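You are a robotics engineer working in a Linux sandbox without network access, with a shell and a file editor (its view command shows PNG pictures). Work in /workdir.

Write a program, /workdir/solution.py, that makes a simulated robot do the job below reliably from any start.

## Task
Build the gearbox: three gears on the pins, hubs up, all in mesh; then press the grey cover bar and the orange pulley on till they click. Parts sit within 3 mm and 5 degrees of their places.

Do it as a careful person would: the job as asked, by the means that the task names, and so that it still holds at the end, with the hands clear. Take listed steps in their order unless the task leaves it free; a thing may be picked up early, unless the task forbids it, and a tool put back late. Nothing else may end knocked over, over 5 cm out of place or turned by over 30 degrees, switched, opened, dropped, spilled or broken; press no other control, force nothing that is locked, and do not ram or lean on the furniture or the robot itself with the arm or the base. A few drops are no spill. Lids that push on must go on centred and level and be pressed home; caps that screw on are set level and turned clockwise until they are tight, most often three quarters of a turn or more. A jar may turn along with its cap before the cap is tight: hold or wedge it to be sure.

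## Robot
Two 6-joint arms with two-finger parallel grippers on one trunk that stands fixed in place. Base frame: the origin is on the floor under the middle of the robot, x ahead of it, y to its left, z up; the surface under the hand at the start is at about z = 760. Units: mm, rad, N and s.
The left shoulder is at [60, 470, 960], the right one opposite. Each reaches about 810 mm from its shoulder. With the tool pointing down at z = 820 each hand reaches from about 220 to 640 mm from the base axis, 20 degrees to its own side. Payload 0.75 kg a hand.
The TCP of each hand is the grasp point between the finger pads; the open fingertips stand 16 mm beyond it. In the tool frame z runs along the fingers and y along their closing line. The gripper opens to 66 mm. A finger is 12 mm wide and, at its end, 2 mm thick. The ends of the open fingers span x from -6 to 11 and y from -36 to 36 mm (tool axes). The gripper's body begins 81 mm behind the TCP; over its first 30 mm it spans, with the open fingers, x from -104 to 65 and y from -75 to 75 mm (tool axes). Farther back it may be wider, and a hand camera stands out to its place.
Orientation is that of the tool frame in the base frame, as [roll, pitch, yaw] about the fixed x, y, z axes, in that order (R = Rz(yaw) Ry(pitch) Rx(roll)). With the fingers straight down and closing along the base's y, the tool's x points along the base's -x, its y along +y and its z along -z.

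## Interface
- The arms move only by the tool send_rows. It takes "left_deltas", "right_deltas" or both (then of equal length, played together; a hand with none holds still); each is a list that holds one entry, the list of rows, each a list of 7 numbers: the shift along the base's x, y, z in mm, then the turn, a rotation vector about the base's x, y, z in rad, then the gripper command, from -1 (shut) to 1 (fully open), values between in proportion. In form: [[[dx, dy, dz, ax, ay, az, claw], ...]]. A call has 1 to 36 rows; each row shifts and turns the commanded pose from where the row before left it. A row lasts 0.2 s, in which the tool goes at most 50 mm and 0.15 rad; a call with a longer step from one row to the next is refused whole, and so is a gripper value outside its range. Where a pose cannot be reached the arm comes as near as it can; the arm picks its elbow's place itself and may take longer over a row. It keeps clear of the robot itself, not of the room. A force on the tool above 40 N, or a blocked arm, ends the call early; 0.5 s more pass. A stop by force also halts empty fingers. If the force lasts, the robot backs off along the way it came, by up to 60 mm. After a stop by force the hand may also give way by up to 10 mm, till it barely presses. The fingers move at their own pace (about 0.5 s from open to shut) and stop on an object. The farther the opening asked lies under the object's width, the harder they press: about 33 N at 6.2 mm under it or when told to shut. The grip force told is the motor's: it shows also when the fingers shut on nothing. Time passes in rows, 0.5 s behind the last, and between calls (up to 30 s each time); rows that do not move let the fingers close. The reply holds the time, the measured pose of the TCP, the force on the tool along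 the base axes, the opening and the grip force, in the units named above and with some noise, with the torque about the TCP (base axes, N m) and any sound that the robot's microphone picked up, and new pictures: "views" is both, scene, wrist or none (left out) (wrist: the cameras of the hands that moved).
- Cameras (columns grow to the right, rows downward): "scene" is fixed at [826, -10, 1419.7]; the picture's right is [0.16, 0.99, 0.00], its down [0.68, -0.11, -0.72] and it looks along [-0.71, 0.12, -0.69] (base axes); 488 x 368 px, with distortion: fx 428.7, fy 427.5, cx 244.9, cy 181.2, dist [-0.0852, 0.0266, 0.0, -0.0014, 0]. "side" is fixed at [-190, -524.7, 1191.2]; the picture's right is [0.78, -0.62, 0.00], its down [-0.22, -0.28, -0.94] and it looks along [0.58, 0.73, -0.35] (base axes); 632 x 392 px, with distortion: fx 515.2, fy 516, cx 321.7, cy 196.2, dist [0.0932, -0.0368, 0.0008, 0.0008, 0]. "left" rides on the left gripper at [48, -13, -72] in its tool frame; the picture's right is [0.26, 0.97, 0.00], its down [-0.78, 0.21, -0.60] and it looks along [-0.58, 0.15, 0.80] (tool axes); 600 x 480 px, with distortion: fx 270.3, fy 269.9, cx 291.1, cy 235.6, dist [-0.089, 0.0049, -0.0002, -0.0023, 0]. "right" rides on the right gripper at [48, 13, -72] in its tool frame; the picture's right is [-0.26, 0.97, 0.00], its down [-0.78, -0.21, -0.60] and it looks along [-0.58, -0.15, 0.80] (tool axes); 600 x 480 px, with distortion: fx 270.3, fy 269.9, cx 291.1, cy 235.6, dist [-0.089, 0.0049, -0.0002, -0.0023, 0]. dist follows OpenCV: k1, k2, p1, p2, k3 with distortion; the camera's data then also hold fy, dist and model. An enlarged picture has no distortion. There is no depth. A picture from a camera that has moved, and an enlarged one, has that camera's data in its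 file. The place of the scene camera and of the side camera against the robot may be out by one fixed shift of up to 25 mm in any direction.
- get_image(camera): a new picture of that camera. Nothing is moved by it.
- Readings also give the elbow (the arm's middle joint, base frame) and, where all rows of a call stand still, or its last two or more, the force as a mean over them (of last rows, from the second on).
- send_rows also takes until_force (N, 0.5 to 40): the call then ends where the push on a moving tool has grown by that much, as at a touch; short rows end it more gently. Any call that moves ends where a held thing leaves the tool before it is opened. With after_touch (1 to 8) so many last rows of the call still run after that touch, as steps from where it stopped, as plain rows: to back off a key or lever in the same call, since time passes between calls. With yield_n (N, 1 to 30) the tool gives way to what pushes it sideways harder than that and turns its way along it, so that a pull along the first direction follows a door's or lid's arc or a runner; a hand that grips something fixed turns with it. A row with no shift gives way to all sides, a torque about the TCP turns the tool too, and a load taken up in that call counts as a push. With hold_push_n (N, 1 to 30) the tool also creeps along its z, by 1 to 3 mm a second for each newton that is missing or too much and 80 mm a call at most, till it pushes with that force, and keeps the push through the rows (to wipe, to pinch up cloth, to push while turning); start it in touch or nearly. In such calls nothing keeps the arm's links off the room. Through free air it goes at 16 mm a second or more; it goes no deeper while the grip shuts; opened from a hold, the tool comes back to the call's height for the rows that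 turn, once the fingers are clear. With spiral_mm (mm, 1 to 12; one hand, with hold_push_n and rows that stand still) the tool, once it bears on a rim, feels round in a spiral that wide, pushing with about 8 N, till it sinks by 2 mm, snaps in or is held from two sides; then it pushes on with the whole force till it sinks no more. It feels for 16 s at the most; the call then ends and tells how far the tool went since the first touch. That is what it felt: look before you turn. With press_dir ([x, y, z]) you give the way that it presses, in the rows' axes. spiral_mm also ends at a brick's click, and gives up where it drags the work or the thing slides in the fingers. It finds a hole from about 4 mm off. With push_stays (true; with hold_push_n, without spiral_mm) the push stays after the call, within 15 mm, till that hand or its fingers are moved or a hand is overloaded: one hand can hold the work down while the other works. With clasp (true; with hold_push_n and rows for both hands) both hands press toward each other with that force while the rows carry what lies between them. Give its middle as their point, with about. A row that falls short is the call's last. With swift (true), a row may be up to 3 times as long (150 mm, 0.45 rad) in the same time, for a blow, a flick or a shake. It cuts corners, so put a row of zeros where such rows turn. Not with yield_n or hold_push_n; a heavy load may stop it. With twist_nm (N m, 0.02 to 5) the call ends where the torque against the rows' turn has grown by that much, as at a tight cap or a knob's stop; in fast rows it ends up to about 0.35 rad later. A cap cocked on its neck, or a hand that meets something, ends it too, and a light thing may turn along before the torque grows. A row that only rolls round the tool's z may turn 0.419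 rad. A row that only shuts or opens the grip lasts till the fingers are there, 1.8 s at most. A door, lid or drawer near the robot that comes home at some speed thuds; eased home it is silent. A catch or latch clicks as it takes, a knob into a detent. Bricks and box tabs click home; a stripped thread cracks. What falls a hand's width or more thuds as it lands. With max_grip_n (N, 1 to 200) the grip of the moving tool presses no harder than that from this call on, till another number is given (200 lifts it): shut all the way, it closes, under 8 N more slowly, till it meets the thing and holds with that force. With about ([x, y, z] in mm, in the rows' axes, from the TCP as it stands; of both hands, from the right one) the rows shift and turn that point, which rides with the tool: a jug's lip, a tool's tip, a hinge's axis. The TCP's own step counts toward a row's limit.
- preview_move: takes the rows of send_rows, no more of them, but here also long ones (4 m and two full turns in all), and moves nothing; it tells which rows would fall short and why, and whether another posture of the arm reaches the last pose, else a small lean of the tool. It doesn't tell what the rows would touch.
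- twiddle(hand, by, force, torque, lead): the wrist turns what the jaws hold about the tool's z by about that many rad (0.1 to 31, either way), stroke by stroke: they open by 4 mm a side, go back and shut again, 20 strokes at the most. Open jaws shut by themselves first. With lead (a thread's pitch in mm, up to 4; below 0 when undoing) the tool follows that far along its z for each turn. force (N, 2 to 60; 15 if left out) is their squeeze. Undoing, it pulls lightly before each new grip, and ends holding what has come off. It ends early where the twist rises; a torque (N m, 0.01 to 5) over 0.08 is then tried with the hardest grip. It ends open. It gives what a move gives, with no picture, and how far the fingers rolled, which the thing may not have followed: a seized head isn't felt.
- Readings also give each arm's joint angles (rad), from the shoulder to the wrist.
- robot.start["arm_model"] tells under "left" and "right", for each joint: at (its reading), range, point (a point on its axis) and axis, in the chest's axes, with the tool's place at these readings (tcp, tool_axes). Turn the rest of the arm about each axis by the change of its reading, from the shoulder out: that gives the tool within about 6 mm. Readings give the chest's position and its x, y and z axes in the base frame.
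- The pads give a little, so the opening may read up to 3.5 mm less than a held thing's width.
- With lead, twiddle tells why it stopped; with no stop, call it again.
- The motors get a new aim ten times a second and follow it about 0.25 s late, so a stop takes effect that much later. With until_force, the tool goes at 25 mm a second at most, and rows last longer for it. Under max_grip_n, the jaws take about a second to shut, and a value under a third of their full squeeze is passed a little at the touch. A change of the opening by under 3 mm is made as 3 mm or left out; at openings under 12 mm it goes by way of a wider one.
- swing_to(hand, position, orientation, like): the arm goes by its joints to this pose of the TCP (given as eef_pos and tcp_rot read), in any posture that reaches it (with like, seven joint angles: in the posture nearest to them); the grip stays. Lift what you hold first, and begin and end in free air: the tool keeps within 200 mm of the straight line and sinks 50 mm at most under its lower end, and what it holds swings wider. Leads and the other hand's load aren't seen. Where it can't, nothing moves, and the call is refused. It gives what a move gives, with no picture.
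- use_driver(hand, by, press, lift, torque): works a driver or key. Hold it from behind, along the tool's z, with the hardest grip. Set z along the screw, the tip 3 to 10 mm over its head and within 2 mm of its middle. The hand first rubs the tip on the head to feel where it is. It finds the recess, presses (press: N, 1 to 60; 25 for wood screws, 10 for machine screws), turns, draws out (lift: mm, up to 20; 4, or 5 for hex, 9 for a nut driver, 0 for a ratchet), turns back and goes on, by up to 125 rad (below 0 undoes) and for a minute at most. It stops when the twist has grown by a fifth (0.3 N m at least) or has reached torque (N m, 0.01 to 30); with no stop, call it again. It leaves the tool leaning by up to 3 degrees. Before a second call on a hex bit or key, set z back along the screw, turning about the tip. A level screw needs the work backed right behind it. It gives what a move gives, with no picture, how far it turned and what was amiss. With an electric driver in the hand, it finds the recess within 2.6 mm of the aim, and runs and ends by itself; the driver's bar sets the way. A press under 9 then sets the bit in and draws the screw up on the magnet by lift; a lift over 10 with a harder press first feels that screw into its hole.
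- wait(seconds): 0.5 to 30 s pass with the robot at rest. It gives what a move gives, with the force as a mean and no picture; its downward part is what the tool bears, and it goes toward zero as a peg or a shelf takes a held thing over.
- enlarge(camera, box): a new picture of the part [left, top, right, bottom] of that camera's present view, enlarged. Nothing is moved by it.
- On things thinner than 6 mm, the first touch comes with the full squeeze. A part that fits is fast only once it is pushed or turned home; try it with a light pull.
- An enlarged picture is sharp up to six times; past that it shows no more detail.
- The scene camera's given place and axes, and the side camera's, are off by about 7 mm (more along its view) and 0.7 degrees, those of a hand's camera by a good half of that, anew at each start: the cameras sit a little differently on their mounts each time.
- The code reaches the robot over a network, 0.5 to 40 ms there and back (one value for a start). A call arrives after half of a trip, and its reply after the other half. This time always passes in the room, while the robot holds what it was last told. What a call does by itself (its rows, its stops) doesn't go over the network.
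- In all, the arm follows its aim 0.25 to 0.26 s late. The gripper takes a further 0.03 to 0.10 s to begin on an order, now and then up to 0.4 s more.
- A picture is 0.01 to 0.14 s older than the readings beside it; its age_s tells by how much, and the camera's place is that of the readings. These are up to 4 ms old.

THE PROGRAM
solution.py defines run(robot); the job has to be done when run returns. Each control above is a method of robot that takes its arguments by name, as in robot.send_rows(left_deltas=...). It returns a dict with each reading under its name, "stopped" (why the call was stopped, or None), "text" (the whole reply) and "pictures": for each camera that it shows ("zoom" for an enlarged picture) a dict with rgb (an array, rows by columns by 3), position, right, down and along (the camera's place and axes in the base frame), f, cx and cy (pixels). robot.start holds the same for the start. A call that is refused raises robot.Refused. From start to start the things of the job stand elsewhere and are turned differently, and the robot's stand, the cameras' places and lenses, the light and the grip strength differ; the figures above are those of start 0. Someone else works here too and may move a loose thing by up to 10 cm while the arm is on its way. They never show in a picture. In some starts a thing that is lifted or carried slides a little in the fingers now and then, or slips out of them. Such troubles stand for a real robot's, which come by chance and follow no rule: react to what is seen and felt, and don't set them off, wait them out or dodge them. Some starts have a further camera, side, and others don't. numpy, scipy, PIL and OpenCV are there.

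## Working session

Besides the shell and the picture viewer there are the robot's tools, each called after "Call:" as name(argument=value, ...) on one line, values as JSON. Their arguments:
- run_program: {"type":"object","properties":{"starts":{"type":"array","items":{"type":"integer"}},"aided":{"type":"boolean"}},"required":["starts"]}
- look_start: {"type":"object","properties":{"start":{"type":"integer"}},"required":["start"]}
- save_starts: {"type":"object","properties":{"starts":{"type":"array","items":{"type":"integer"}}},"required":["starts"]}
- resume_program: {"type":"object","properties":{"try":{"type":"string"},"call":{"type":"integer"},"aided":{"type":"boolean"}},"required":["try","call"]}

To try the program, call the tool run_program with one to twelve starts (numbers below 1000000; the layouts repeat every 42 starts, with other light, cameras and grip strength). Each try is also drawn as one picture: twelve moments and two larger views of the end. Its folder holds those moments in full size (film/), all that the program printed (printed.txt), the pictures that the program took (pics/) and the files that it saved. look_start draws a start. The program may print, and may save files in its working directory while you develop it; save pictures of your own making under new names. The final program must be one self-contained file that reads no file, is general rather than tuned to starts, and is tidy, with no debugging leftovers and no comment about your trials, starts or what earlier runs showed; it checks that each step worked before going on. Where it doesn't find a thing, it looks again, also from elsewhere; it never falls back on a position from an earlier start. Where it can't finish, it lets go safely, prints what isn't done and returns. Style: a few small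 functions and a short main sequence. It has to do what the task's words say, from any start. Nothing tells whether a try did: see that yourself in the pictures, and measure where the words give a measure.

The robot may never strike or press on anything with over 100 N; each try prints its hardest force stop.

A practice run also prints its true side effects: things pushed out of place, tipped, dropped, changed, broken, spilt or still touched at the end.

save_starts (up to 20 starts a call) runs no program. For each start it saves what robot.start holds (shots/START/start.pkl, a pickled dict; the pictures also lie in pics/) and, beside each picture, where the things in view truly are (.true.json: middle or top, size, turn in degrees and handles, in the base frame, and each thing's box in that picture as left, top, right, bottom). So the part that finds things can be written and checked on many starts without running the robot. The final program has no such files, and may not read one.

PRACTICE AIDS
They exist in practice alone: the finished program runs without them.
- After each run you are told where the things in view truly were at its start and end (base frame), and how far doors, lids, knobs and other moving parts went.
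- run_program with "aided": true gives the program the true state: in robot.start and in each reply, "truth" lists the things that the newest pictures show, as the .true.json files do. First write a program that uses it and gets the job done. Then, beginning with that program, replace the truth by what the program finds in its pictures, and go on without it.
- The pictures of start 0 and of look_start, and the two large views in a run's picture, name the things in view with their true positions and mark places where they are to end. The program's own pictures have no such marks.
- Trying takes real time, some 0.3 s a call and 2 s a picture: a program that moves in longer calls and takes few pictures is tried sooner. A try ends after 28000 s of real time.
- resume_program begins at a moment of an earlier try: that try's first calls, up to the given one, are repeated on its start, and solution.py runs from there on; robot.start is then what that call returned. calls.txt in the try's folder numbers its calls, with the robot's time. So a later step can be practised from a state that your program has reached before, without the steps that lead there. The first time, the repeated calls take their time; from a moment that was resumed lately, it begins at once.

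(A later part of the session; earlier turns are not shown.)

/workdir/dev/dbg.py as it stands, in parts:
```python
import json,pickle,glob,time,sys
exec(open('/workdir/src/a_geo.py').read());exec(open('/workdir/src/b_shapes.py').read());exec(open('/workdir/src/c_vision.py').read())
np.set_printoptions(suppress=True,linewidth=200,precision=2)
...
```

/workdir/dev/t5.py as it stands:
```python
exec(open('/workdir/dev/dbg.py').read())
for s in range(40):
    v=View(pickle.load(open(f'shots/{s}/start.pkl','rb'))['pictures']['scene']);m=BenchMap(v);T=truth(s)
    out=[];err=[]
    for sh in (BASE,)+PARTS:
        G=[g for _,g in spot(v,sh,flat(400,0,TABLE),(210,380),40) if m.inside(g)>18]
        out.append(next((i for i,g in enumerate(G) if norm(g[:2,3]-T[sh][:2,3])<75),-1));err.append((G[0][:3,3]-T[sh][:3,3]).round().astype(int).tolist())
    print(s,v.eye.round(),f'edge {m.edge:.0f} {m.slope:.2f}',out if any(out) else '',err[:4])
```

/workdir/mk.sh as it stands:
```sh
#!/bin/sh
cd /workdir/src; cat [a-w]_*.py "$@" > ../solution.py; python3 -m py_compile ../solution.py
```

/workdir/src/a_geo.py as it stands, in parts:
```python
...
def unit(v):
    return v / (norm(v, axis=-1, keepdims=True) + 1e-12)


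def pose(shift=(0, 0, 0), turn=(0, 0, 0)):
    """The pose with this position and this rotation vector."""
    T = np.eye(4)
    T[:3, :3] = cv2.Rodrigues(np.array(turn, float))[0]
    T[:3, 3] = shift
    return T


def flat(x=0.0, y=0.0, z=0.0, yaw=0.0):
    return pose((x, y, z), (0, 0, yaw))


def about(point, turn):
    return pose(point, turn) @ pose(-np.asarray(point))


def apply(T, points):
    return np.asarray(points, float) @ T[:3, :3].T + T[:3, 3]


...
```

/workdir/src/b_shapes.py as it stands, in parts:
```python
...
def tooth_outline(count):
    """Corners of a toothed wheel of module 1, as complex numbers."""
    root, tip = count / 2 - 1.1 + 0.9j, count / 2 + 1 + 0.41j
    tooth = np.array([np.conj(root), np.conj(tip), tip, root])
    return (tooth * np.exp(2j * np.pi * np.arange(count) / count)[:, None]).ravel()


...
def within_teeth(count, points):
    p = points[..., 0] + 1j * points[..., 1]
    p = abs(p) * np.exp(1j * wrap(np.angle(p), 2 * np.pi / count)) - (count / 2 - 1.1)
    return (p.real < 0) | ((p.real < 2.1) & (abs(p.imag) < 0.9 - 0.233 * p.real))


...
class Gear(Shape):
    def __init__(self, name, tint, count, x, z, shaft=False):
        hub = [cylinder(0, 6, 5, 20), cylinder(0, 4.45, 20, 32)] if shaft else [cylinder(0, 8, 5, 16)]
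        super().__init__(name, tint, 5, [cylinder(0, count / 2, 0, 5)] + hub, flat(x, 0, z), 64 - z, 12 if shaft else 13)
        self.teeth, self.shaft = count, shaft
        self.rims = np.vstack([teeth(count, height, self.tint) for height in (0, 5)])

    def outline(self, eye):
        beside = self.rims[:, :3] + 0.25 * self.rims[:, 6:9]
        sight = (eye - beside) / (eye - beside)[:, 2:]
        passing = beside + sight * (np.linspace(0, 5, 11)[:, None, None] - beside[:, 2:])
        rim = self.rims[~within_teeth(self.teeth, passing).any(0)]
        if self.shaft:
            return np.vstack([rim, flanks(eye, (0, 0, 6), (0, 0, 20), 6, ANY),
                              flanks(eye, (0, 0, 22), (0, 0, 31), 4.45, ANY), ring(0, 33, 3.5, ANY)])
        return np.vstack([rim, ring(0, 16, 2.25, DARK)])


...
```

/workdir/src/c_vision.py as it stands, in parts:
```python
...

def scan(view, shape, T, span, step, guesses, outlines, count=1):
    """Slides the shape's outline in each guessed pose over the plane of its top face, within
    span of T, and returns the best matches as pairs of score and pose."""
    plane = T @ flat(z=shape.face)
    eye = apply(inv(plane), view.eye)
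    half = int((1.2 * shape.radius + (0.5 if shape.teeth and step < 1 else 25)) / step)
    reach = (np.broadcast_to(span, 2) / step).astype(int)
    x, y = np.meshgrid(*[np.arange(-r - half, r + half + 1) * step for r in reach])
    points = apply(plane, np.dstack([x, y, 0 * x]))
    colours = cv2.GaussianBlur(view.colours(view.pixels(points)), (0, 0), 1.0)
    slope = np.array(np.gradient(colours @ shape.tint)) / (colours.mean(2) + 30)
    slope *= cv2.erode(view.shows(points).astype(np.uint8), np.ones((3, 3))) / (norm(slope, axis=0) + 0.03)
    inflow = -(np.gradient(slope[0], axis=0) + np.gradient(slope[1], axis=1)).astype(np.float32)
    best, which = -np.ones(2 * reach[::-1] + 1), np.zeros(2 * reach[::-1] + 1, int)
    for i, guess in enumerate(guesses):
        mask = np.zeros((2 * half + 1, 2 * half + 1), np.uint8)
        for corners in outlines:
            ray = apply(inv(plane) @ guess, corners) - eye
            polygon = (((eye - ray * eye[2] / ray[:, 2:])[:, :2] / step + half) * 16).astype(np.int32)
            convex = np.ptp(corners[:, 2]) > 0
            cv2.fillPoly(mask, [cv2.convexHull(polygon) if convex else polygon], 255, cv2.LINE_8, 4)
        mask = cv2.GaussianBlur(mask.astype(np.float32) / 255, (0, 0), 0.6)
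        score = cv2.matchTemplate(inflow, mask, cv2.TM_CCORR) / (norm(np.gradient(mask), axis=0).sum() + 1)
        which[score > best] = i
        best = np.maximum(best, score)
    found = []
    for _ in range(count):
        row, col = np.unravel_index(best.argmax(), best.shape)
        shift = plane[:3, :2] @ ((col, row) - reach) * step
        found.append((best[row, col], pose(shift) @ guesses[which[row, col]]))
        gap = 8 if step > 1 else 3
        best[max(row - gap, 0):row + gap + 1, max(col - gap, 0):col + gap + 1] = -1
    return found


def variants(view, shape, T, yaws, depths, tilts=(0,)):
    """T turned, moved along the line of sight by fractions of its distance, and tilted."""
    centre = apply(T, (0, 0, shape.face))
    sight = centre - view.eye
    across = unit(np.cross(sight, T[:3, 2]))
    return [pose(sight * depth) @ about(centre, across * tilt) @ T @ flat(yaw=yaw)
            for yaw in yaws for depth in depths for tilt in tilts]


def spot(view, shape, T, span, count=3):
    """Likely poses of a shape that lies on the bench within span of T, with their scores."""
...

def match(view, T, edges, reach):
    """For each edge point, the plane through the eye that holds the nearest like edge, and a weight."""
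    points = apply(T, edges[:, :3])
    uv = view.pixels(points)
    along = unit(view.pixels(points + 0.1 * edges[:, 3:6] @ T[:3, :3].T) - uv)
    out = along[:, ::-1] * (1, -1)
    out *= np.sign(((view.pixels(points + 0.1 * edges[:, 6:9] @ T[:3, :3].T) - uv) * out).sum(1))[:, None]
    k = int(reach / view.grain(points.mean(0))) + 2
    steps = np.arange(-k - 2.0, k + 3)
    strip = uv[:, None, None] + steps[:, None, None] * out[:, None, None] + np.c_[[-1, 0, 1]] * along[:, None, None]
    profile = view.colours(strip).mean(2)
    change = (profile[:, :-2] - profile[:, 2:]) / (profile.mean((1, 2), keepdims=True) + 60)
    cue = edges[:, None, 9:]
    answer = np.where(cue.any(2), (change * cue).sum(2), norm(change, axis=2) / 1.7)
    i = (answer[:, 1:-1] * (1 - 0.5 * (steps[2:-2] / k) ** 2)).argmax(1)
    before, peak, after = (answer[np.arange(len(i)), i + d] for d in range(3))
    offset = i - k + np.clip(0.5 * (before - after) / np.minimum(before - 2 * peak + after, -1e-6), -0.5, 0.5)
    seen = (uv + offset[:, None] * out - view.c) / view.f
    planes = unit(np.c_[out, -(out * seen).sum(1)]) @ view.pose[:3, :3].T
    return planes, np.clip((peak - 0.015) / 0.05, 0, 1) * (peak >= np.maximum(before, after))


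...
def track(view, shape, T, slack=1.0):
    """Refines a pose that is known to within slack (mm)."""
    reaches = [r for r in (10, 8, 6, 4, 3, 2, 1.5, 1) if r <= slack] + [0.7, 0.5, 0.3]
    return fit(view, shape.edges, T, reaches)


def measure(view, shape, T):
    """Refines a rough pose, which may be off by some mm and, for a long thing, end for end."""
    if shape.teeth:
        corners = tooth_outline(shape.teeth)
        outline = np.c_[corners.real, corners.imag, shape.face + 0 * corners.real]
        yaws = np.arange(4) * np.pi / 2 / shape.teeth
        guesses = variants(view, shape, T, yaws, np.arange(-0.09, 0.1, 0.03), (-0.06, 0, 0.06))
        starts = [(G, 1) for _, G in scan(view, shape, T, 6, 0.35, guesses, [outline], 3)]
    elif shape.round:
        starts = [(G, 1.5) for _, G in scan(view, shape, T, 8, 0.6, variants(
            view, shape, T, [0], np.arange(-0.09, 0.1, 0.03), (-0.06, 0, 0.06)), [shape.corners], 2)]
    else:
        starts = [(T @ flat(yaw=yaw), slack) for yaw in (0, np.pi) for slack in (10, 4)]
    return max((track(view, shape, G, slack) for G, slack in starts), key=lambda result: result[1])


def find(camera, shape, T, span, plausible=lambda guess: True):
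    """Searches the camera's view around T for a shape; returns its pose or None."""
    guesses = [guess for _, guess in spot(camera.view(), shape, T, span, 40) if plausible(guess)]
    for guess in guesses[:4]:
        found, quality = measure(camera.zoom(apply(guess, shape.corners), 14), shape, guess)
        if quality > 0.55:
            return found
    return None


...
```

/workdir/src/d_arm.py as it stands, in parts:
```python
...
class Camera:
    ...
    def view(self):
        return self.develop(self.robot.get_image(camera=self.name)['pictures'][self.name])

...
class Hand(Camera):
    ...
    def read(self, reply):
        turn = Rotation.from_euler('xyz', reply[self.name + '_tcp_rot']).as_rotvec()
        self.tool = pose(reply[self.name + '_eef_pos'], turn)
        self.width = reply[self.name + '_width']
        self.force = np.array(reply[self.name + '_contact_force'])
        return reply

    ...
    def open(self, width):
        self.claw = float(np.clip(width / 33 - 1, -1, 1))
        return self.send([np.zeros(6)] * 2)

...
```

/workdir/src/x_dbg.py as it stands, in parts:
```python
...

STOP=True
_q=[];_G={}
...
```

View /workdir/v/a.png

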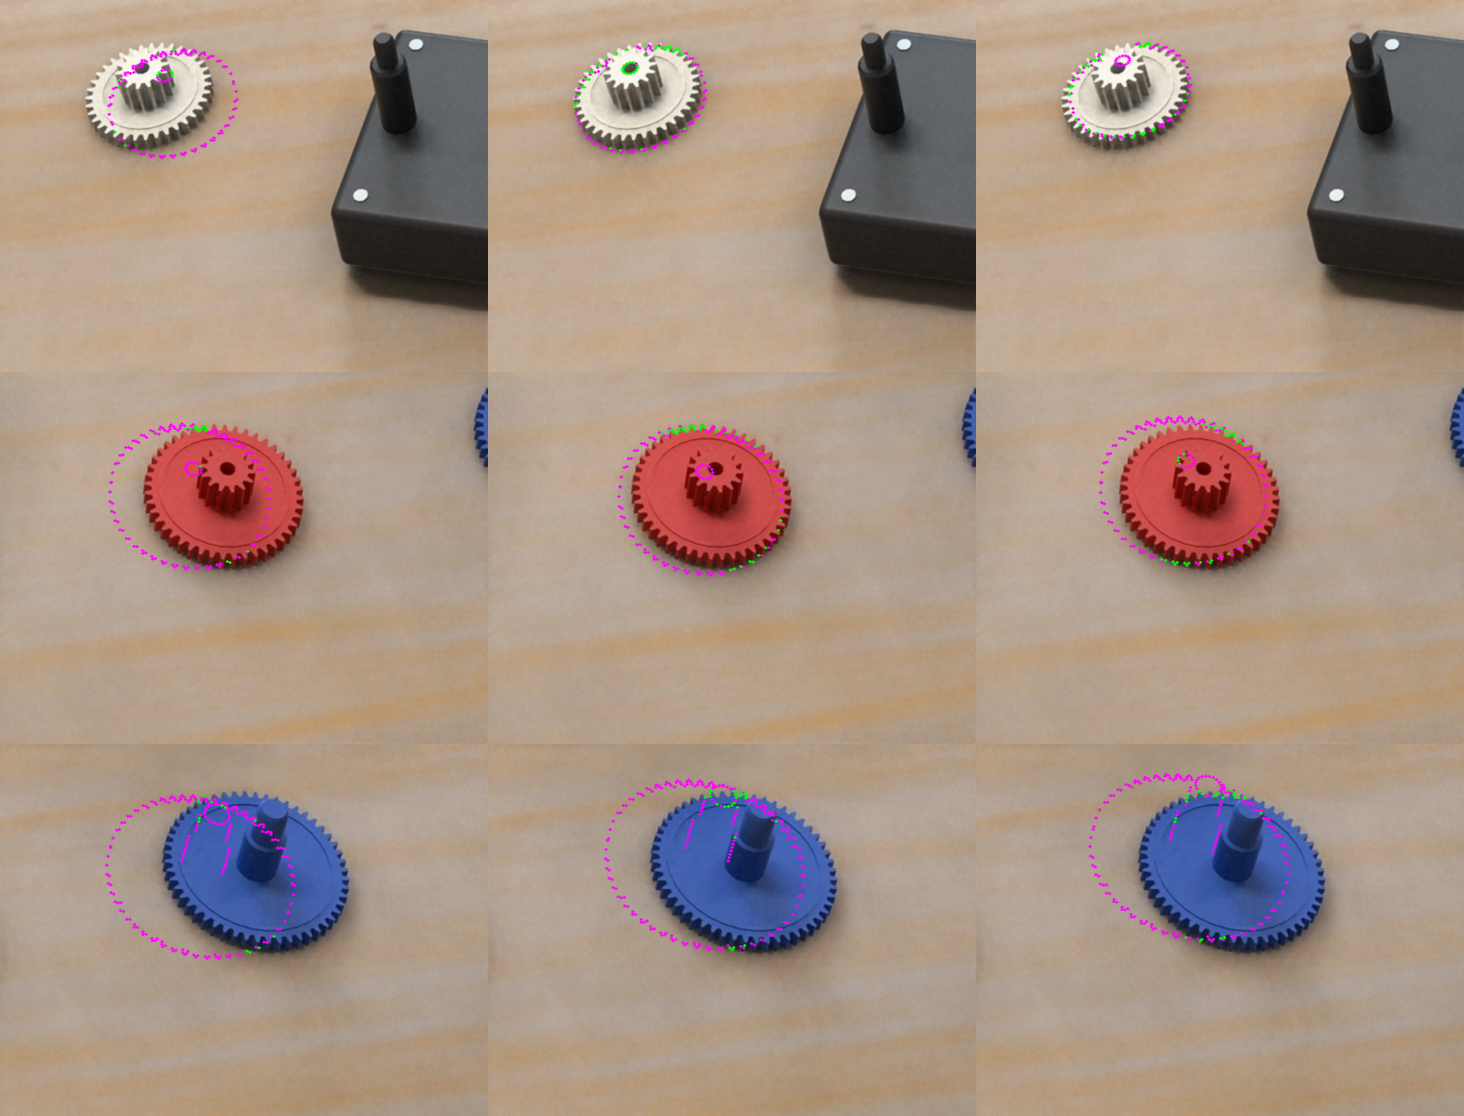

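```bash
cd /workdir && python3 - <<'EOF'
s=open('src/c_vision.py').read()
a=s.index("def variants(");b=s.index("def match(")
s=s[:a]+'''def spot(view, shape, T, span, count):
    """Likely poses of a shape that lies in T's plane within span of it, the best first."""
    yaws = [0] if shape.round else np.arange(36) * np.pi / 36
    options = list(itertools.product(yaws, (-0.06, 0, 0.06), [0]))
    found = scan(view, shape, T, span, 2.0 if shape.round else 3.0, options, [s.corners for s in shape.solids], count)
    return [G @ flat(yaw=option[0]) for G, option in found]


'''+s[b:]
s=s.replace('''def scan(view, shape, T, span, step, guesses, outlines, count=1):
    """Slides the shape's outline in each guessed pose over the plane of its top face, within
    span of T, and returns the best matches as pairs of score and pose."""''','''def variant(view, shape, T, yaw, depth, tilt):
    """T turned, moved along the line of sight by a fraction of its distance, and tilted."""
    centre = apply(T, (0, 0, shape.face))
    sight = centre - view.eye
    return pose(sight * depth) @ about(centre, unit(np.cross(sight, T[:3, 2])) * tilt) @ T @ flat(yaw=yaw)


def scan(view, shape, T, span, step, options, outlines, count):
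    """Slides the shape's outline in each of its variants over the plane of its top face, within
    span of T, and returns the best matches as pairs of the shifted T and the variant's options."""''')
s=s.replace('''    for i, guess in enumerate(guesses):
''','''    for i, option in enumerate(options):
        guess = variant(view, shape, T, *option)
''')
s=s.replace("found.append((best[row, col], pose(shift) @ guesses[which[row, col]]))","found.append((pose(shift) @ T, options[which[row, col]]))")
a=s.index("def measure(");b=s.index("def find(")
s=s[:a]+'''def measure(view, shape, T):
    """Refines a rough pose, which may be off by some mm and, for a long thing, end for end."""
    if shape.round:
        yaws, step, outline = [0], 0.6, shape.corners
        if shape.teeth:
            corners = tooth_outline(shape.teeth)
            yaws, step = np.arange(4) * np.pi / 2 / shape.teeth, 0.35
            outline = np.c_[corners.real, corners.imag, shape.face + 0 * corners.real]
        options = list(itertools.product(yaws, np.arange(-0.09, 0.1, 0.03), (-0.06, 0, 0.06)))
        starts = [(variant(view, shape, G, *option), 1.5 if step > 0.5 else 1)
                  for G, option in scan(view, shape, T, 7, step, options, [outline], 3)]
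    else:
        starts = [(T @ flat(yaw=yaw), slack) for yaw in (0, np.pi) for slack in (10, 4)]
    return max((track(view, shape, G, slack) for G, slack in starts), key=lambda result: result[1])


'''+s[b:]
s=s.replace("[guess for _, guess in spot(camera.view(), shape, T, span, 40) if plausible(guess)]","[guess for guess in spot(camera.view(), shape, T, span, 40) if plausible(guess)]")
open('src/c_vision.py','w').write(s)
s=open('src/b_shapes.py').read()
s=s.replace('''        rim = self.rims[~within_teeth(self.teeth, passing).any(0)]
''','''        rim = self.rims[~within_teeth(self.teeth, passing).any(0) | (self.rims[:, 2] > 0) & self.shaded]
''').replace("        self.teeth, self.shaft = count, shaft\n","        self.teeth, self.shaft, self.shaded = count, shaft, count == 36\n")
open('src/b_shapes.py','w').write(s)
s=open('src/x_dbg.py').read()
s=s.replace("STOP=True","STOP=False")
open('src/x_dbg.py','w').write(s)
EOF
sed -i 's/G=\[g for _,g in spot/G=[g for g in spot/' dev/t5.py; python3 dev/t5.py | cut -c1-150 | awk 'NR%5==0 || /\[0, /'; ./mk.sh x_dbg.py
```

```text
4 [ 507. -562. 1442.] edge 175 0.05 [0, 1, 0, 0, 0, 0] [[-32, -6, 0], [215, 89, 0], [-38, 2, 0], [-31, 0, 0]]
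9 [ 646. -425. 1529.] edge 297 0.00  [[4, -9, 0], [4, -11, 0], [2, -9, 0], [4, -15, 0]]
10 [ 686. -391. 1421.] edge 249 0.00  [[6, 15, 0], [0, 19, 0], [6, 24, 0], [4, 30, 0]]
11 [ -29.  412. 1537.] edge 210 -0.02 [0, 1, 0, 0, 0, 0] [[15, -5, 0], [-80, 347, 0], [11, -5, 0], [11, -8, 0]]
14 [ 946. -205. 1330.] edge 282 0.00  [[-7, 1, 0], [-13, -9, 0], [-15, 6, 0], [-10, 7, 0]]
19 [ -13.  336. 1552.] edge 291 0.00  [[0, 3, 0], [4, 0, 0], [2, 4, 0], [1, 5, 0]]
21 [ 828.  204. 1486.] edge 300 0.00  [[2, -12, 0], [-1, -16, 0], [0, -11, 0], [0, -11, 0]]
24 [ 779. -469. 1392.] edge 300 -0.00  [[5, -4, 0], [5, 0, 0], [1, -1, 0], [1, -2, 0]]
26 [ 792.  154. 1536.] edge 297 -0.01  [[4, -12, 0], [1, -17, 0], [1, -10, 0], [0, -14, 0]]
29 [ 856. -168. 1459.] edge 303 0.00  [[12, 1, 0], [6, -8, 0], [13, 9, 0], [14, 11, 0]]
34 [ 801. -212. 1378.] edge 186 0.00  [[-9, 0, 0], [-16, 0, 0], [-13, 4, 0], [-13, 3, 0]]
35 [ 840. -285. 1319.] edge 201 0.00  [[2, 1, 0], [-5, 8, 0], [-3, 10, 0], [0, 9, 0]]
36 [ -96.  330. 1522.] edge 228 0.00 [0, 1, 0, 0, 0, 0] [[26, -28, 0], [83, 475, 0], [27, -24, 0], [23, -22, 0]]
39 [ 784.   12. 1510.] edge 174 0.00  [[-15, -2, 0], [-24, -7, 0], [-17, 5, 0], [-12, 2, 0]]
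```

Call:
run_program(starts=[0], aided=true)

```text
start 0: the program ran to its end; ended at 392 s after 322 calls; force stops 0; side effects: gear cover is still touched; gear cover does not stay where it was left; picture: runs/018_start0/film.png
truly, at the start (base frame, mm): gearbox base middle [349.0, 6.0, 794.0], turned -108.0 degrees; white gear middle [283.0, -140.0, 768.0], turned 37.0 degrees; red gear middle [411.0, 170.0, 768.0], turned 39.0 degrees; blue gear middle [408.0, 276.0, 776.0], turned 179.0 degrees; cover bar middle [255.0, 77.0, 764.0], turned -92.0 degrees; pulley middle [433.0, -122.0, 766.0], turned 89.0 degrees; green practice board middle [495.0, 15.0, 774.0], turned -90.0 degrees; steel board holder middle [495.0, 15.0, 767.0], turned -90.0 degrees; soldering iron middle [561.0, -105.0, 799.0], turned -90.0 degrees; soldering iron rest middle [560.0, -90.0, 783.0], turned -90.0 degrees; tester contact spring middle [521.0, 232.0, 785.0], slid to -0.0 (shut 0.0, open 2.0); first bay contact spring middle [576.0, 80.0, 791.0], slid to -0.0 (shut 0.0, open 2.0); test button middle [526.0, 188.0, 780.0], slid to -0.0 (shut 0.0, open 2.0); yellow battery tester middle [545.0, 205.0, 774.0], turned -94.0 degrees; white battery charger middle [620.0, 65.0, 777.0], turned -88.0 degrees; yellow bell button middle [552.0, 373.0, 779.0], slid to -0.0 (shut 0.0, open 2.0)
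truly, at the end (base frame, mm): gearbox base middle [347.0, 7.0, 794.0], turned -110.0 degrees; white gear middle [356.0, 34.0, 800.0], turned 17.0 degrees; red gear middle [347.0, 7.0, 807.0], turned 14.0 degrees; blue gear middle [336.0, -24.0, 822.0], turned 144.0 degrees; cover bar middle [348.0, 9.0, 854.0], turned -110.0 degrees; pulley middle [433.0, -122.0, 766.0], turned 89.0 degrees; green practice board middle [495.0, 15.0, 774.0], turned -90.0 degrees; steel board holder middle [495.0, 15.0, 767.0], turned -90.0 degrees; first bay contact spring middle [576.0, 80.0, 791.0], slid to -0.0 (shut 0.0, open 2.0); soldering iron rest middle [560.0, -90.0, 783.0], turned -90.0 degrees; soldering iron middle [561.0, -105.0, 799.0], turned -90.0 degrees; test button middle [526.0, 188.0, 780.0], slid to -0.0 (shut 0.0, open 2.0); white battery charger middle [620.0, 65.0, 777.0], turned -88.0 degrees; tester contact spring middle [521.0, 232.0, 785.0], slid to -0.0 (shut 0.0, open 2.0); yellow battery tester middle [545.0, 205.0, 774.0], turned -94.0 degrees; empty white reel middle [435.0, -545.0, 772.0], turned -70.0 degrees
truly, parts that move: tester contact spring slides from 0 (shut) to 2 (open) mm: -0 at the start, -0 to -0 on the way, -0 at the end; first bay contact spring slides from 0 (shut) to 2 (open) mm: -0 at the start, -0 to -0 on the way, -0 at the end; test button slides from 0 (shut) to 2 (open) mm: -0 at the start, -0 to -0 on the way, -0 at the end; yellow bell button slides from 0 (shut) to 2 (open) mm: -0 at the start, -0 to -0 on the way, -0 at the end; servo dial turns from 0 (shut) to 180 (open) degrees: 0 at the start, 0 to 0 on the way, 0 at the end; motor switch slides from 0 (shut) to 12 (open) mm: 0 at the start, 0 to 0 on the way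, 0 at the end; board power switch slides from 0 (shut) to 12 (open) mm: 0 at the start, 0 to 0 on the way, 0 at the end; second bay contact spring slides from 0 (shut) to 2 (open) mm: -0 at the start, -0 to -0 on the way, -0 at the end
.5 -0.9  2.4] q 0.90 0.79
c144 #64 watch rel [ 0.3 -0.1  3.7] [0. 0.] yaw 93.4 F [ 0.4 -1.2  2.6] q 0.87 0.82
c147 #66 watch rel [-0.4 -0.1  0.7] [-0.1 -0.1] yaw 93.4 F [ 1.5 -0.8  1.9] q 0.81 0.80
c154 #68 placed red gear [-0.12 -0.29  0.86] [-0.33  0.09  3.48] q 0.71 0.91
c164 #72 plan blue gear left 0.2 0.0 q 0.88 0.93 1.00 0.99
c169 #73 fingers 0.99 [ 7.8 -3.4  8.8] q 0.86
c172 #74 pick 44.0 [ -8.7   1.8 -46.5] [1.1 0.3 2. ] q 0.92
c174 #75 pick 6 [-1.4  1.5 -5.7] [ 1.6 -0.4  2.5] q 0.91
c176 #76 pick 0 [ 0.8 -0.  -0.7] [ 2.1 -0.1  2.5] q 0.89
trouble: the base is not where it was
c199 #87 watch rel [ 0.8  1.7 34.7] [-0.1  0.9] yaw 75.2 F [-0.3  0.4  1.6] q 0.20 0.16 0.88 1.00 0.99 0.71 0.86 0.78
c202 #89 watch rel [ 1.   2.6 27.9] [0.1 0.8] yaw 75.2 F [ 0.1 -0.7  1.6] q 0.92 0.79
c205 #91 watch rel [-0.3 -0.7 23.6] [0.1 0.1] yaw 75.1 F [ 1.7 -1.1  2. ] q 0.89 0.79
c208 #93 watch rel [ 0.4  0.4 16.2] [-0.2 -0.1] yaw 75.1 F [-1.7  1.5  5.6] q 0.88 0.78
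c212 #95 watch rel [ 3.9  2.7 17.4] [-0.3 -0.2] yaw 76.1 F [ 3.  -5.1  9.1] q 0.86 0.75
c216 #97 watch rel [-0.3  0.2 14.3] [0.1 0.1] yaw 75.8 F [ 1.2 -1.6  2.6] q 0.94 0.78
c218 #99 watch rel [-0.3  0.2 14.3] [0.1 0.1] yaw 75.8 F [ 1.2 -1.6  2.6] q 0.92 0.79
c221 #101 watch rel [0.1 0.1 0.5] [0.2 0.3] yaw 75.8 F [1.  1.7 6.2] q 0.82 0.81
c228 #103 placed blue gear [-0.26 -0.24  0.59] [-0.45  0.06 -0.02] q 0.90 0.86
c236 #106 plan cover bar left 0.1 -0.5 q 0.90 1.00 0.98
c241 #107 fingers 0.59 [ 7.8 -3.4  8.8] q 0.97
c244 #108 pick 20.0 [ -1.6   1.7 -22.4] [-0.7  0.3  2.6] q 0.93
c246 #109 pick 6 [ 1.1  0.8 -6. ] [0.  0.2 2.3] q 0.91
c248 #110 pick 0 [ 0.8 -0.7  1.3] [0.  2.1 4. ] q 0.91
c250 #111 pick 0 [ 0.2 -0.4 -0.6] [-0.5  2.4  3. ] q 0.95
c259 #115 watch rel [-1.6 -3.5 36.8] [0.4 0.7] yaw -0.9 F [-5.1  7.7 -0.9] q 0.94 0.84 0.96 1.00
trouble: the base is not where it was
c274 #122 watch rel [-1.3 -4.4 36.1] [-0.1  0.8] yaw -1.1 F [-4.8  6.9  0.7] q 0.96 0.00 0.91 0.98 0.86 0.96 1.00
trouble: the base is not where it was
c289 #129 watch rel [-2.2 -3.  35.4] [0.2 0.8] yaw -1.4 F [-6.4  8.8 -0.1] q 0.95 0.00 0.91 0.98 0.79 0.97 1.00
trouble: the base is not where it was
c304 #136 watch rel [-1.4 -5.1 36.1] [-0.   0.9] yaw -1.2 F [-3.5  7.4  0.2] q 0.97 0.00 0.91 0.99 0.83 0.95 1.00
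trouble: the base is not where it was
c319 #143 watch rel [ 0.7 -4.3 36.5] [-0.   0.8] yaw -1.4 F [-3.1  5.1  0.5] q 0.99 0.00 0.90 0.99 0.82 0.95 1.00
trouble: the base is not where it was
not done: the cover bar is not on
```

```bash
cd /workdir && cat mk.sh && wc -l src/*.py && cat src/a_geo.py src/b_shapes.py
```

```text
#!/bin/sh
cd /workdir/src; cat [a-w]_*.py "$@" > ../solution.py; python3 -m py_compile ../solution.py
  103 src/a_geo.py
  176 src/b_shapes.py
  212 src/c_vision.py
  233 src/d_arm.py
   61 src/e_plan.py
  235 src/f_task.py
   57 src/x_dbg.py
   64 src/x_exp1.py
   19 src/x_exp2.py
   56 src/x_exp3.py
   73 src/x_exp4.py
   24 src/x_exp5.py
 1313 total
"""Builds the gearbox: three gears on their pins, then the cover bar and the pulley pressed on.

Every pose is a 4x4 matrix in mm. A part's frame lies in the middle of its underside; a hand's
frame lies between its fingertips. Poses are measured by fitting edge models to the pictures.
"""
import itertools
from collections import namedtuple
from contextlib import suppress

import cv2
import numpy as np
from numpy.linalg import inv, norm
from scipy.spatial import ConvexHull
from scipy.spatial.transform import Rotation
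from scipy.stats import siegelslopes

TABLE = 760.0
UP = np.array([0.0, 0.0, 1.0])


class Trouble(Exception):
    """A step did not work out."""


# ---------------------------------------------------------------- geometry

def unit(v):
    return v / (norm(v, axis=-1, keepdims=True) + 1e-12)


def pose(shift=(0, 0, 0), turn=(0, 0, 0)):
    """The pose with this position and this rotation vector."""
    T = np.eye(4)
    T[:3, :3] = cv2.Rodrigues(np.array(turn, float))[0]
    T[:3, 3] = shift
    return T


def flat(x=0.0, y=0.0, z=0.0, yaw=0.0):
    return pose((x, y, z), (0, 0, yaw))


def about(point, turn):
    return pose(point, turn) @ pose(-np.asarray(point))


def apply(T, points):
    return np.asarray(points, float) @ T[:3, :3].T + T[:3, 3]


def turn_of(T):
    return Rotation.from_matrix(T[:3, :3]).as_rotvec()


def yaw_of(T):
    return np.arctan2(T[1, 0], T[0, 0])


def tilt_of(T):
    return np.arccos(np.clip(T[2, 2], -1, 1))


def wrap(angle, period=2 * np.pi):
    return (angle + period / 2) % period - period / 2


class Solid:
    """A convex body, given by its corners."""

    def __init__(self, corners):
        self.corners = np.array(corners, float)
        self.planes = np.unique(ConvexHull(self.corners).equations.round(6), axis=0)

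    def distance(self, points):
        return (points @ self.planes[:, :3].T + self.planes[:, 3]).max(-1)

    def hides(self, eye, points, margin):
        a = self.planes[:, :3] @ eye + self.planes[:, 3] - margin
        b = points @ self.planes[:, :3].T + self.planes[:, 3] - margin
        t = a / (a - b + 1e-12)
        enter = np.where(a > 0, np.where(b > 0, 2, t), 0).max(-1)
        return enter < np.where((a <= 0) & (b > 0), t, 1).min(-1)


def cylinder(x, r, z0, z1):
    a = np.arange(20) * np.pi / 10
    return Solid([(x + r * np.cos(t), r * np.sin(t), z) for t in a for z in (z0, z1)])


def block(xs, ys, zs):
    return Solid(list(itertools.product(xs, ys, zs)))


def hidden(eye, points, bodies, margin):
    """Which points lie behind one of the bodies, each a pair of a pose and its solids."""
    out = np.zeros(points.shape[:-1], bool)
    for T, solids in bodies:
        local_eye, local = apply(inv(T), eye), apply(inv(T), points)
        for solid in solids:
            out |= solid.hides(local_eye, local, margin)
    return out


# ---------------------------------------------------------------- edge models
# An edge point is a row of: place, direction, outward normal, and the cue, which is the way
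# that the colour inside differs from the colour outside (zero where any difference will do).

ANY, LIGHT, DARK = np.zeros(3), np.ones(3) / 3, -np.ones(3) / 3
BRASS = np.array([0.6, 0.3, -0.9])


def edge_rows(points, directions, normals, cue):
    return np.hstack(np.broadcast_arrays(points, directions, normals, cue))


def ring(x, z, r, cue, y=0.0):
    a = np.linspace(0, 2 * np.pi, max(14, int(6 * r)), endpoint=False)
    normals = np.c_[np.cos(a), np.sin(a), 0 * a]
    return edge_rows([x, y, z] + r * normals, np.cross(UP, normals), normals, cue)


def line(start, end, normal, cue, gap=1.5):
    start, end = np.array(start, float), np.array(end, float)
    n = max(2, int(norm(end - start) / gap))
    points = start + (np.arange(n)[:, None] + 0.5) / n * (end - start)
    return edge_rows(points, unit(end - start), np.array(normal, float), cue)


def flanks(eye, start, end, r, cue, facing=(), gap=1.5):
    """The outline of a rod as seen from the eye; of a rounded edge, the side that is open."""
    axis = unit(np.subtract(end, start))
    sight = eye - start - axis * ((eye - start) @ axis)
    near = min(r / norm(sight), 1)
    rows = [np.zeros((0, 12))]
    for side in (1, -1):
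        n = unit(sight) * near + side * np.cross(axis, unit(sight)) * np.sqrt(1 - near ** 2)
        if all(n @ np.array(f) > 0 for f in facing):
            rows.append(line(start + r * n, end + r * n, n, cue, gap))
    return np.vstack(rows)


def tooth_outline(count):
    """Corners of a toothed wheel of module 1, as complex numbers."""
    root, tip = count / 2 - 1.1 + 0.9j, count / 2 + 1 + 0.41j
    tooth = np.array([np.conj(root), np.conj(tip), tip, root])
    return (tooth * np.exp(2j * np.pi * np.arange(count) / count)[:, None]).ravel()


def teeth(count, z, cue):
    corners = tooth_outline(count)
    sides = np.roll(corners, -1) - corners
    side = np.repeat(np.arange(len(corners)), np.tile([2, 1, 2, 1], count))
    p = corners[side] + sides[side] * np.tile([0.3, 0.7, 0.5, 0.3, 0.7, 0.5], count)
    directions = unit(np.c_[sides.real, sides.imag, 0 * sides.real])[side]
    return edge_rows(np.c_[p.real, p.imag, z + 0 * p.real], directions, np.cross(directions, UP), cue)


def within_teeth(count, points):
    p = points[..., 0] + 1j * points[..., 1]
    p = abs(p) * np.exp(1j * wrap(np.angle(p), 2 * np.pi / count)) - (count / 2 - 1.1)
    return (p.real < 0) | ((p.real < 2.1) & (abs(p.imag) < 0.9 - 0.233 * p.real))


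class Shape:
    """What is known of a thing: `tint` is how its colour stands out from the bench, `face` the
    height of its broad top, `seat` its place on the base, `entry` the height over that place at
    which it meets the tips of the pins, and `grip` the width that it is held by."""
    teeth = 0
    round = True

    def __init__(self, name, tint, face, solids, seat=None, entry=None, grip=None):
        self.name, self.tint, self.face, self.solids = name, np.array(tint), face, solids
        self.seat, self.entry, self.grip = seat, entry, grip
        self.corners = np.vstack([solid.corners for solid in solids])
        self.radius = norm(self.corners[:, :2], axis=1).max()
        self.height = self.corners[:, 2].max()

    def edges(self, eye):
        """The edge points that the thing itself does not hide from the eye."""
        rows = self.outline(eye)
        return rows[~hidden(eye, rows[:, :3], [(np.eye(4), self.solids)], -0.1)]


class Gear(Shape):
    def __init__(self, name, tint, count, x, z, shaft=False):
        hub = [cylinder(0, 6, 5, 20), cylinder(0, 4.45, 20, 32)] if shaft else [cylinder(0, 8, 5, 16)]
        super().__init__(name, tint, 5, [cylinder(0, count / 2, 0, 5)] + hub, flat(x, 0, z), 64 - z, 12 if shaft else 13)
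        self.teeth, self.shaft, self.shaded = count, shaft, count == 36
        self.rims = np.vstack([teeth(count, height, self.tint) for height in (0, 5)])

    def outline(self, eye):
        beside = self.rims[:, :3] + 0.25 * self.rims[:, 6:9]
        sight = (eye - beside) / (eye - beside)[:, 2:]
        passing = beside + sight * (np.linspace(0, 5, 11)[:, None, None] - beside[:, 2:])
        rim = self.rims[~within_teeth(self.teeth, passing).any(0) | (self.rims[:, 2] > 0) & self.shaded]
        if self.shaft:
            return np.vstack([rim, flanks(eye, (0, 0, 6), (0, 0, 20), 6, ANY),
                              flanks(eye, (0, 0, 22), (0, 0, 31), 4.45, ANY), ring(0, 33, 3.5, ANY)])
        return np.vstack([rim, ring(0, 16, 2.25, DARK)])


class Pulley(Shape):
    def outline(self, eye):
        return np.vstack([ring(0, 12, 17, ANY), ring(0, 12, 4.74, ANY), ring(0, 0, 17, ANY)])


class Bar(Shape):
    round = False
    holes = ((-71, 3.03), (-28, 2.16), (1, 2.16), (34, 6.4), (72, 3.03))

    def outline(self, eye):
        rows = [ring(x, 8, r, ANY) for x, r in self.holes]
        for s in (1, -1):
            rows += [line((-80, 12 * s, 8), (80, 12 * s, 8), (0, s, 0), ANY, 3),
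                     line((80 * s, -12, 8), (80 * s, 12, 8), (s, 0, 0), ANY)]
        return np.vstack(rows)


class Base(Shape):
    """The base with the parts that are on it so far."""
    round = False
    pins = ((-28, 32), (1, 39), (34, 46))
    posts = (-71, 72)

    def __init__(self, parts=()):
        solids = [block((-82, 82), (-34, 34), (0, 29)), cylinder(-52, 7, 30, 37.5)]
        for x, collar in self.pins:
            solids += [cylinder(x, 2, collar, 62), cylinder(x, 4.85, 30, collar - 0.4)]
        for x in self.posts:
            solids += [cylinder(x, 5, 30, 56), cylinder(x, 2.95, 56, 67)]
        solids += [Solid(apply(part.seat, solid.corners * (1.05, 1.05, 1))) for part in parts for solid in part.solids]
        super().__init__('base', DARK * 1.5, 30, solids)
        self.parts = tuple(parts)

    def outline(self, eye):
        rows = []
        for x, collar in self.pins:
            foot, top = ring(x, 30, 4.85, BRASS), ring(x, collar - 0.4, 4.85, BRASS)
            towards = (foot[:, 6:9] * (eye - foot[:, :3])).sum(1) > 0
            rows += [foot[towards], top[~towards], ring(x, 64, 1.2, LIGHT),
                     flanks(eye, (x, 0, collar + 1), (x, 0, 60), 2, ANY),
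                     flanks(eye, (x, 0, 30.3), (x, 0, collar - 0.7), 4.85, BRASS)]
        for x in self.posts:
            rows += [flanks(eye, (x, 0, 31), (x, 0, 54.5), 5, ANY), flanks(eye, (x, 0, 58), (x, 0, 65), 2.95, ANY)]
        for s in (1, -1):
            rows += [flanks(eye, (-80, 32 * s, 27), (80, 32 * s, 27), 3, DARK, [(0, s, 0), UP], 3.5),
                     flanks(eye, (80 * s, -32, 27), (80 * s, 32, 27), 3, DARK, [(s, 0, 0), UP], 3)]
            for t in (1, -1):
                rows += [ring(75 * s, 30.45, 2.2, LIGHT, 28 * t),
                         flanks(eye, (80 * s, 32 * t, 6), (80 * s, 32 * t, 27), 3, DARK, [(s, 0, 0), (0, t, 0)], 2)]
        return np.vstack(rows)


WHITE = Gear('white gear', (-0.6, 0, 1.6), 36, -28, 32)
RED = Gear('red gear', (0.8, -0.8, 0), 44, 1, 39)
BLUE = Gear('blue gear', (-0.7, 0, 0.7), 52, 34, 46, shaft=True)
BAR = Bar('cover bar', (-1.5, 0, 1.7), 8, [block((-80, 80), (-12, 12), (0, 8))], flat(0, 0, 58), 10, 24)
PULLEY = Pulley('pulley', (0.5, 0.3, -0.8), 12, [cylinder(0, 17, 0, 12)], flat(34, 0, 66), 13, 34)
PARTS = (WHITE, RED, BLUE, BAR, PULLEY)


def fingers(width):
    """The two fingers as solids in the hand's frame."""
    half = width / 2
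    return [Solid([(x, s * (half + y), -t) for t in (0, 62)
                   for x in (-5 - 0.4 * t, 5 + 0.22 * t) for y in (0, 1.6 + 0.45 * t)]) for s in (1, -1)]


def finger_edges(eye, width):
    rows = []
    for s in (1, -1):
        y = s * width / 2
        rows.append(line((5, y + 1.6 * s, 0), (10, y + 12.35 * s, -25), (0, s, 0), DARK))
        if s * (y - eye[1]) > 6:
            rows += [line((-5, y, 0), (-14.25, y + 2.5 * s, -25), (-0.3, -s, 0), DARK),
                     line((-4.9, y, 0), (4.9, y, 0), (0, -s, 0), DARK, 1)]
    return np.vstack(rows)
```

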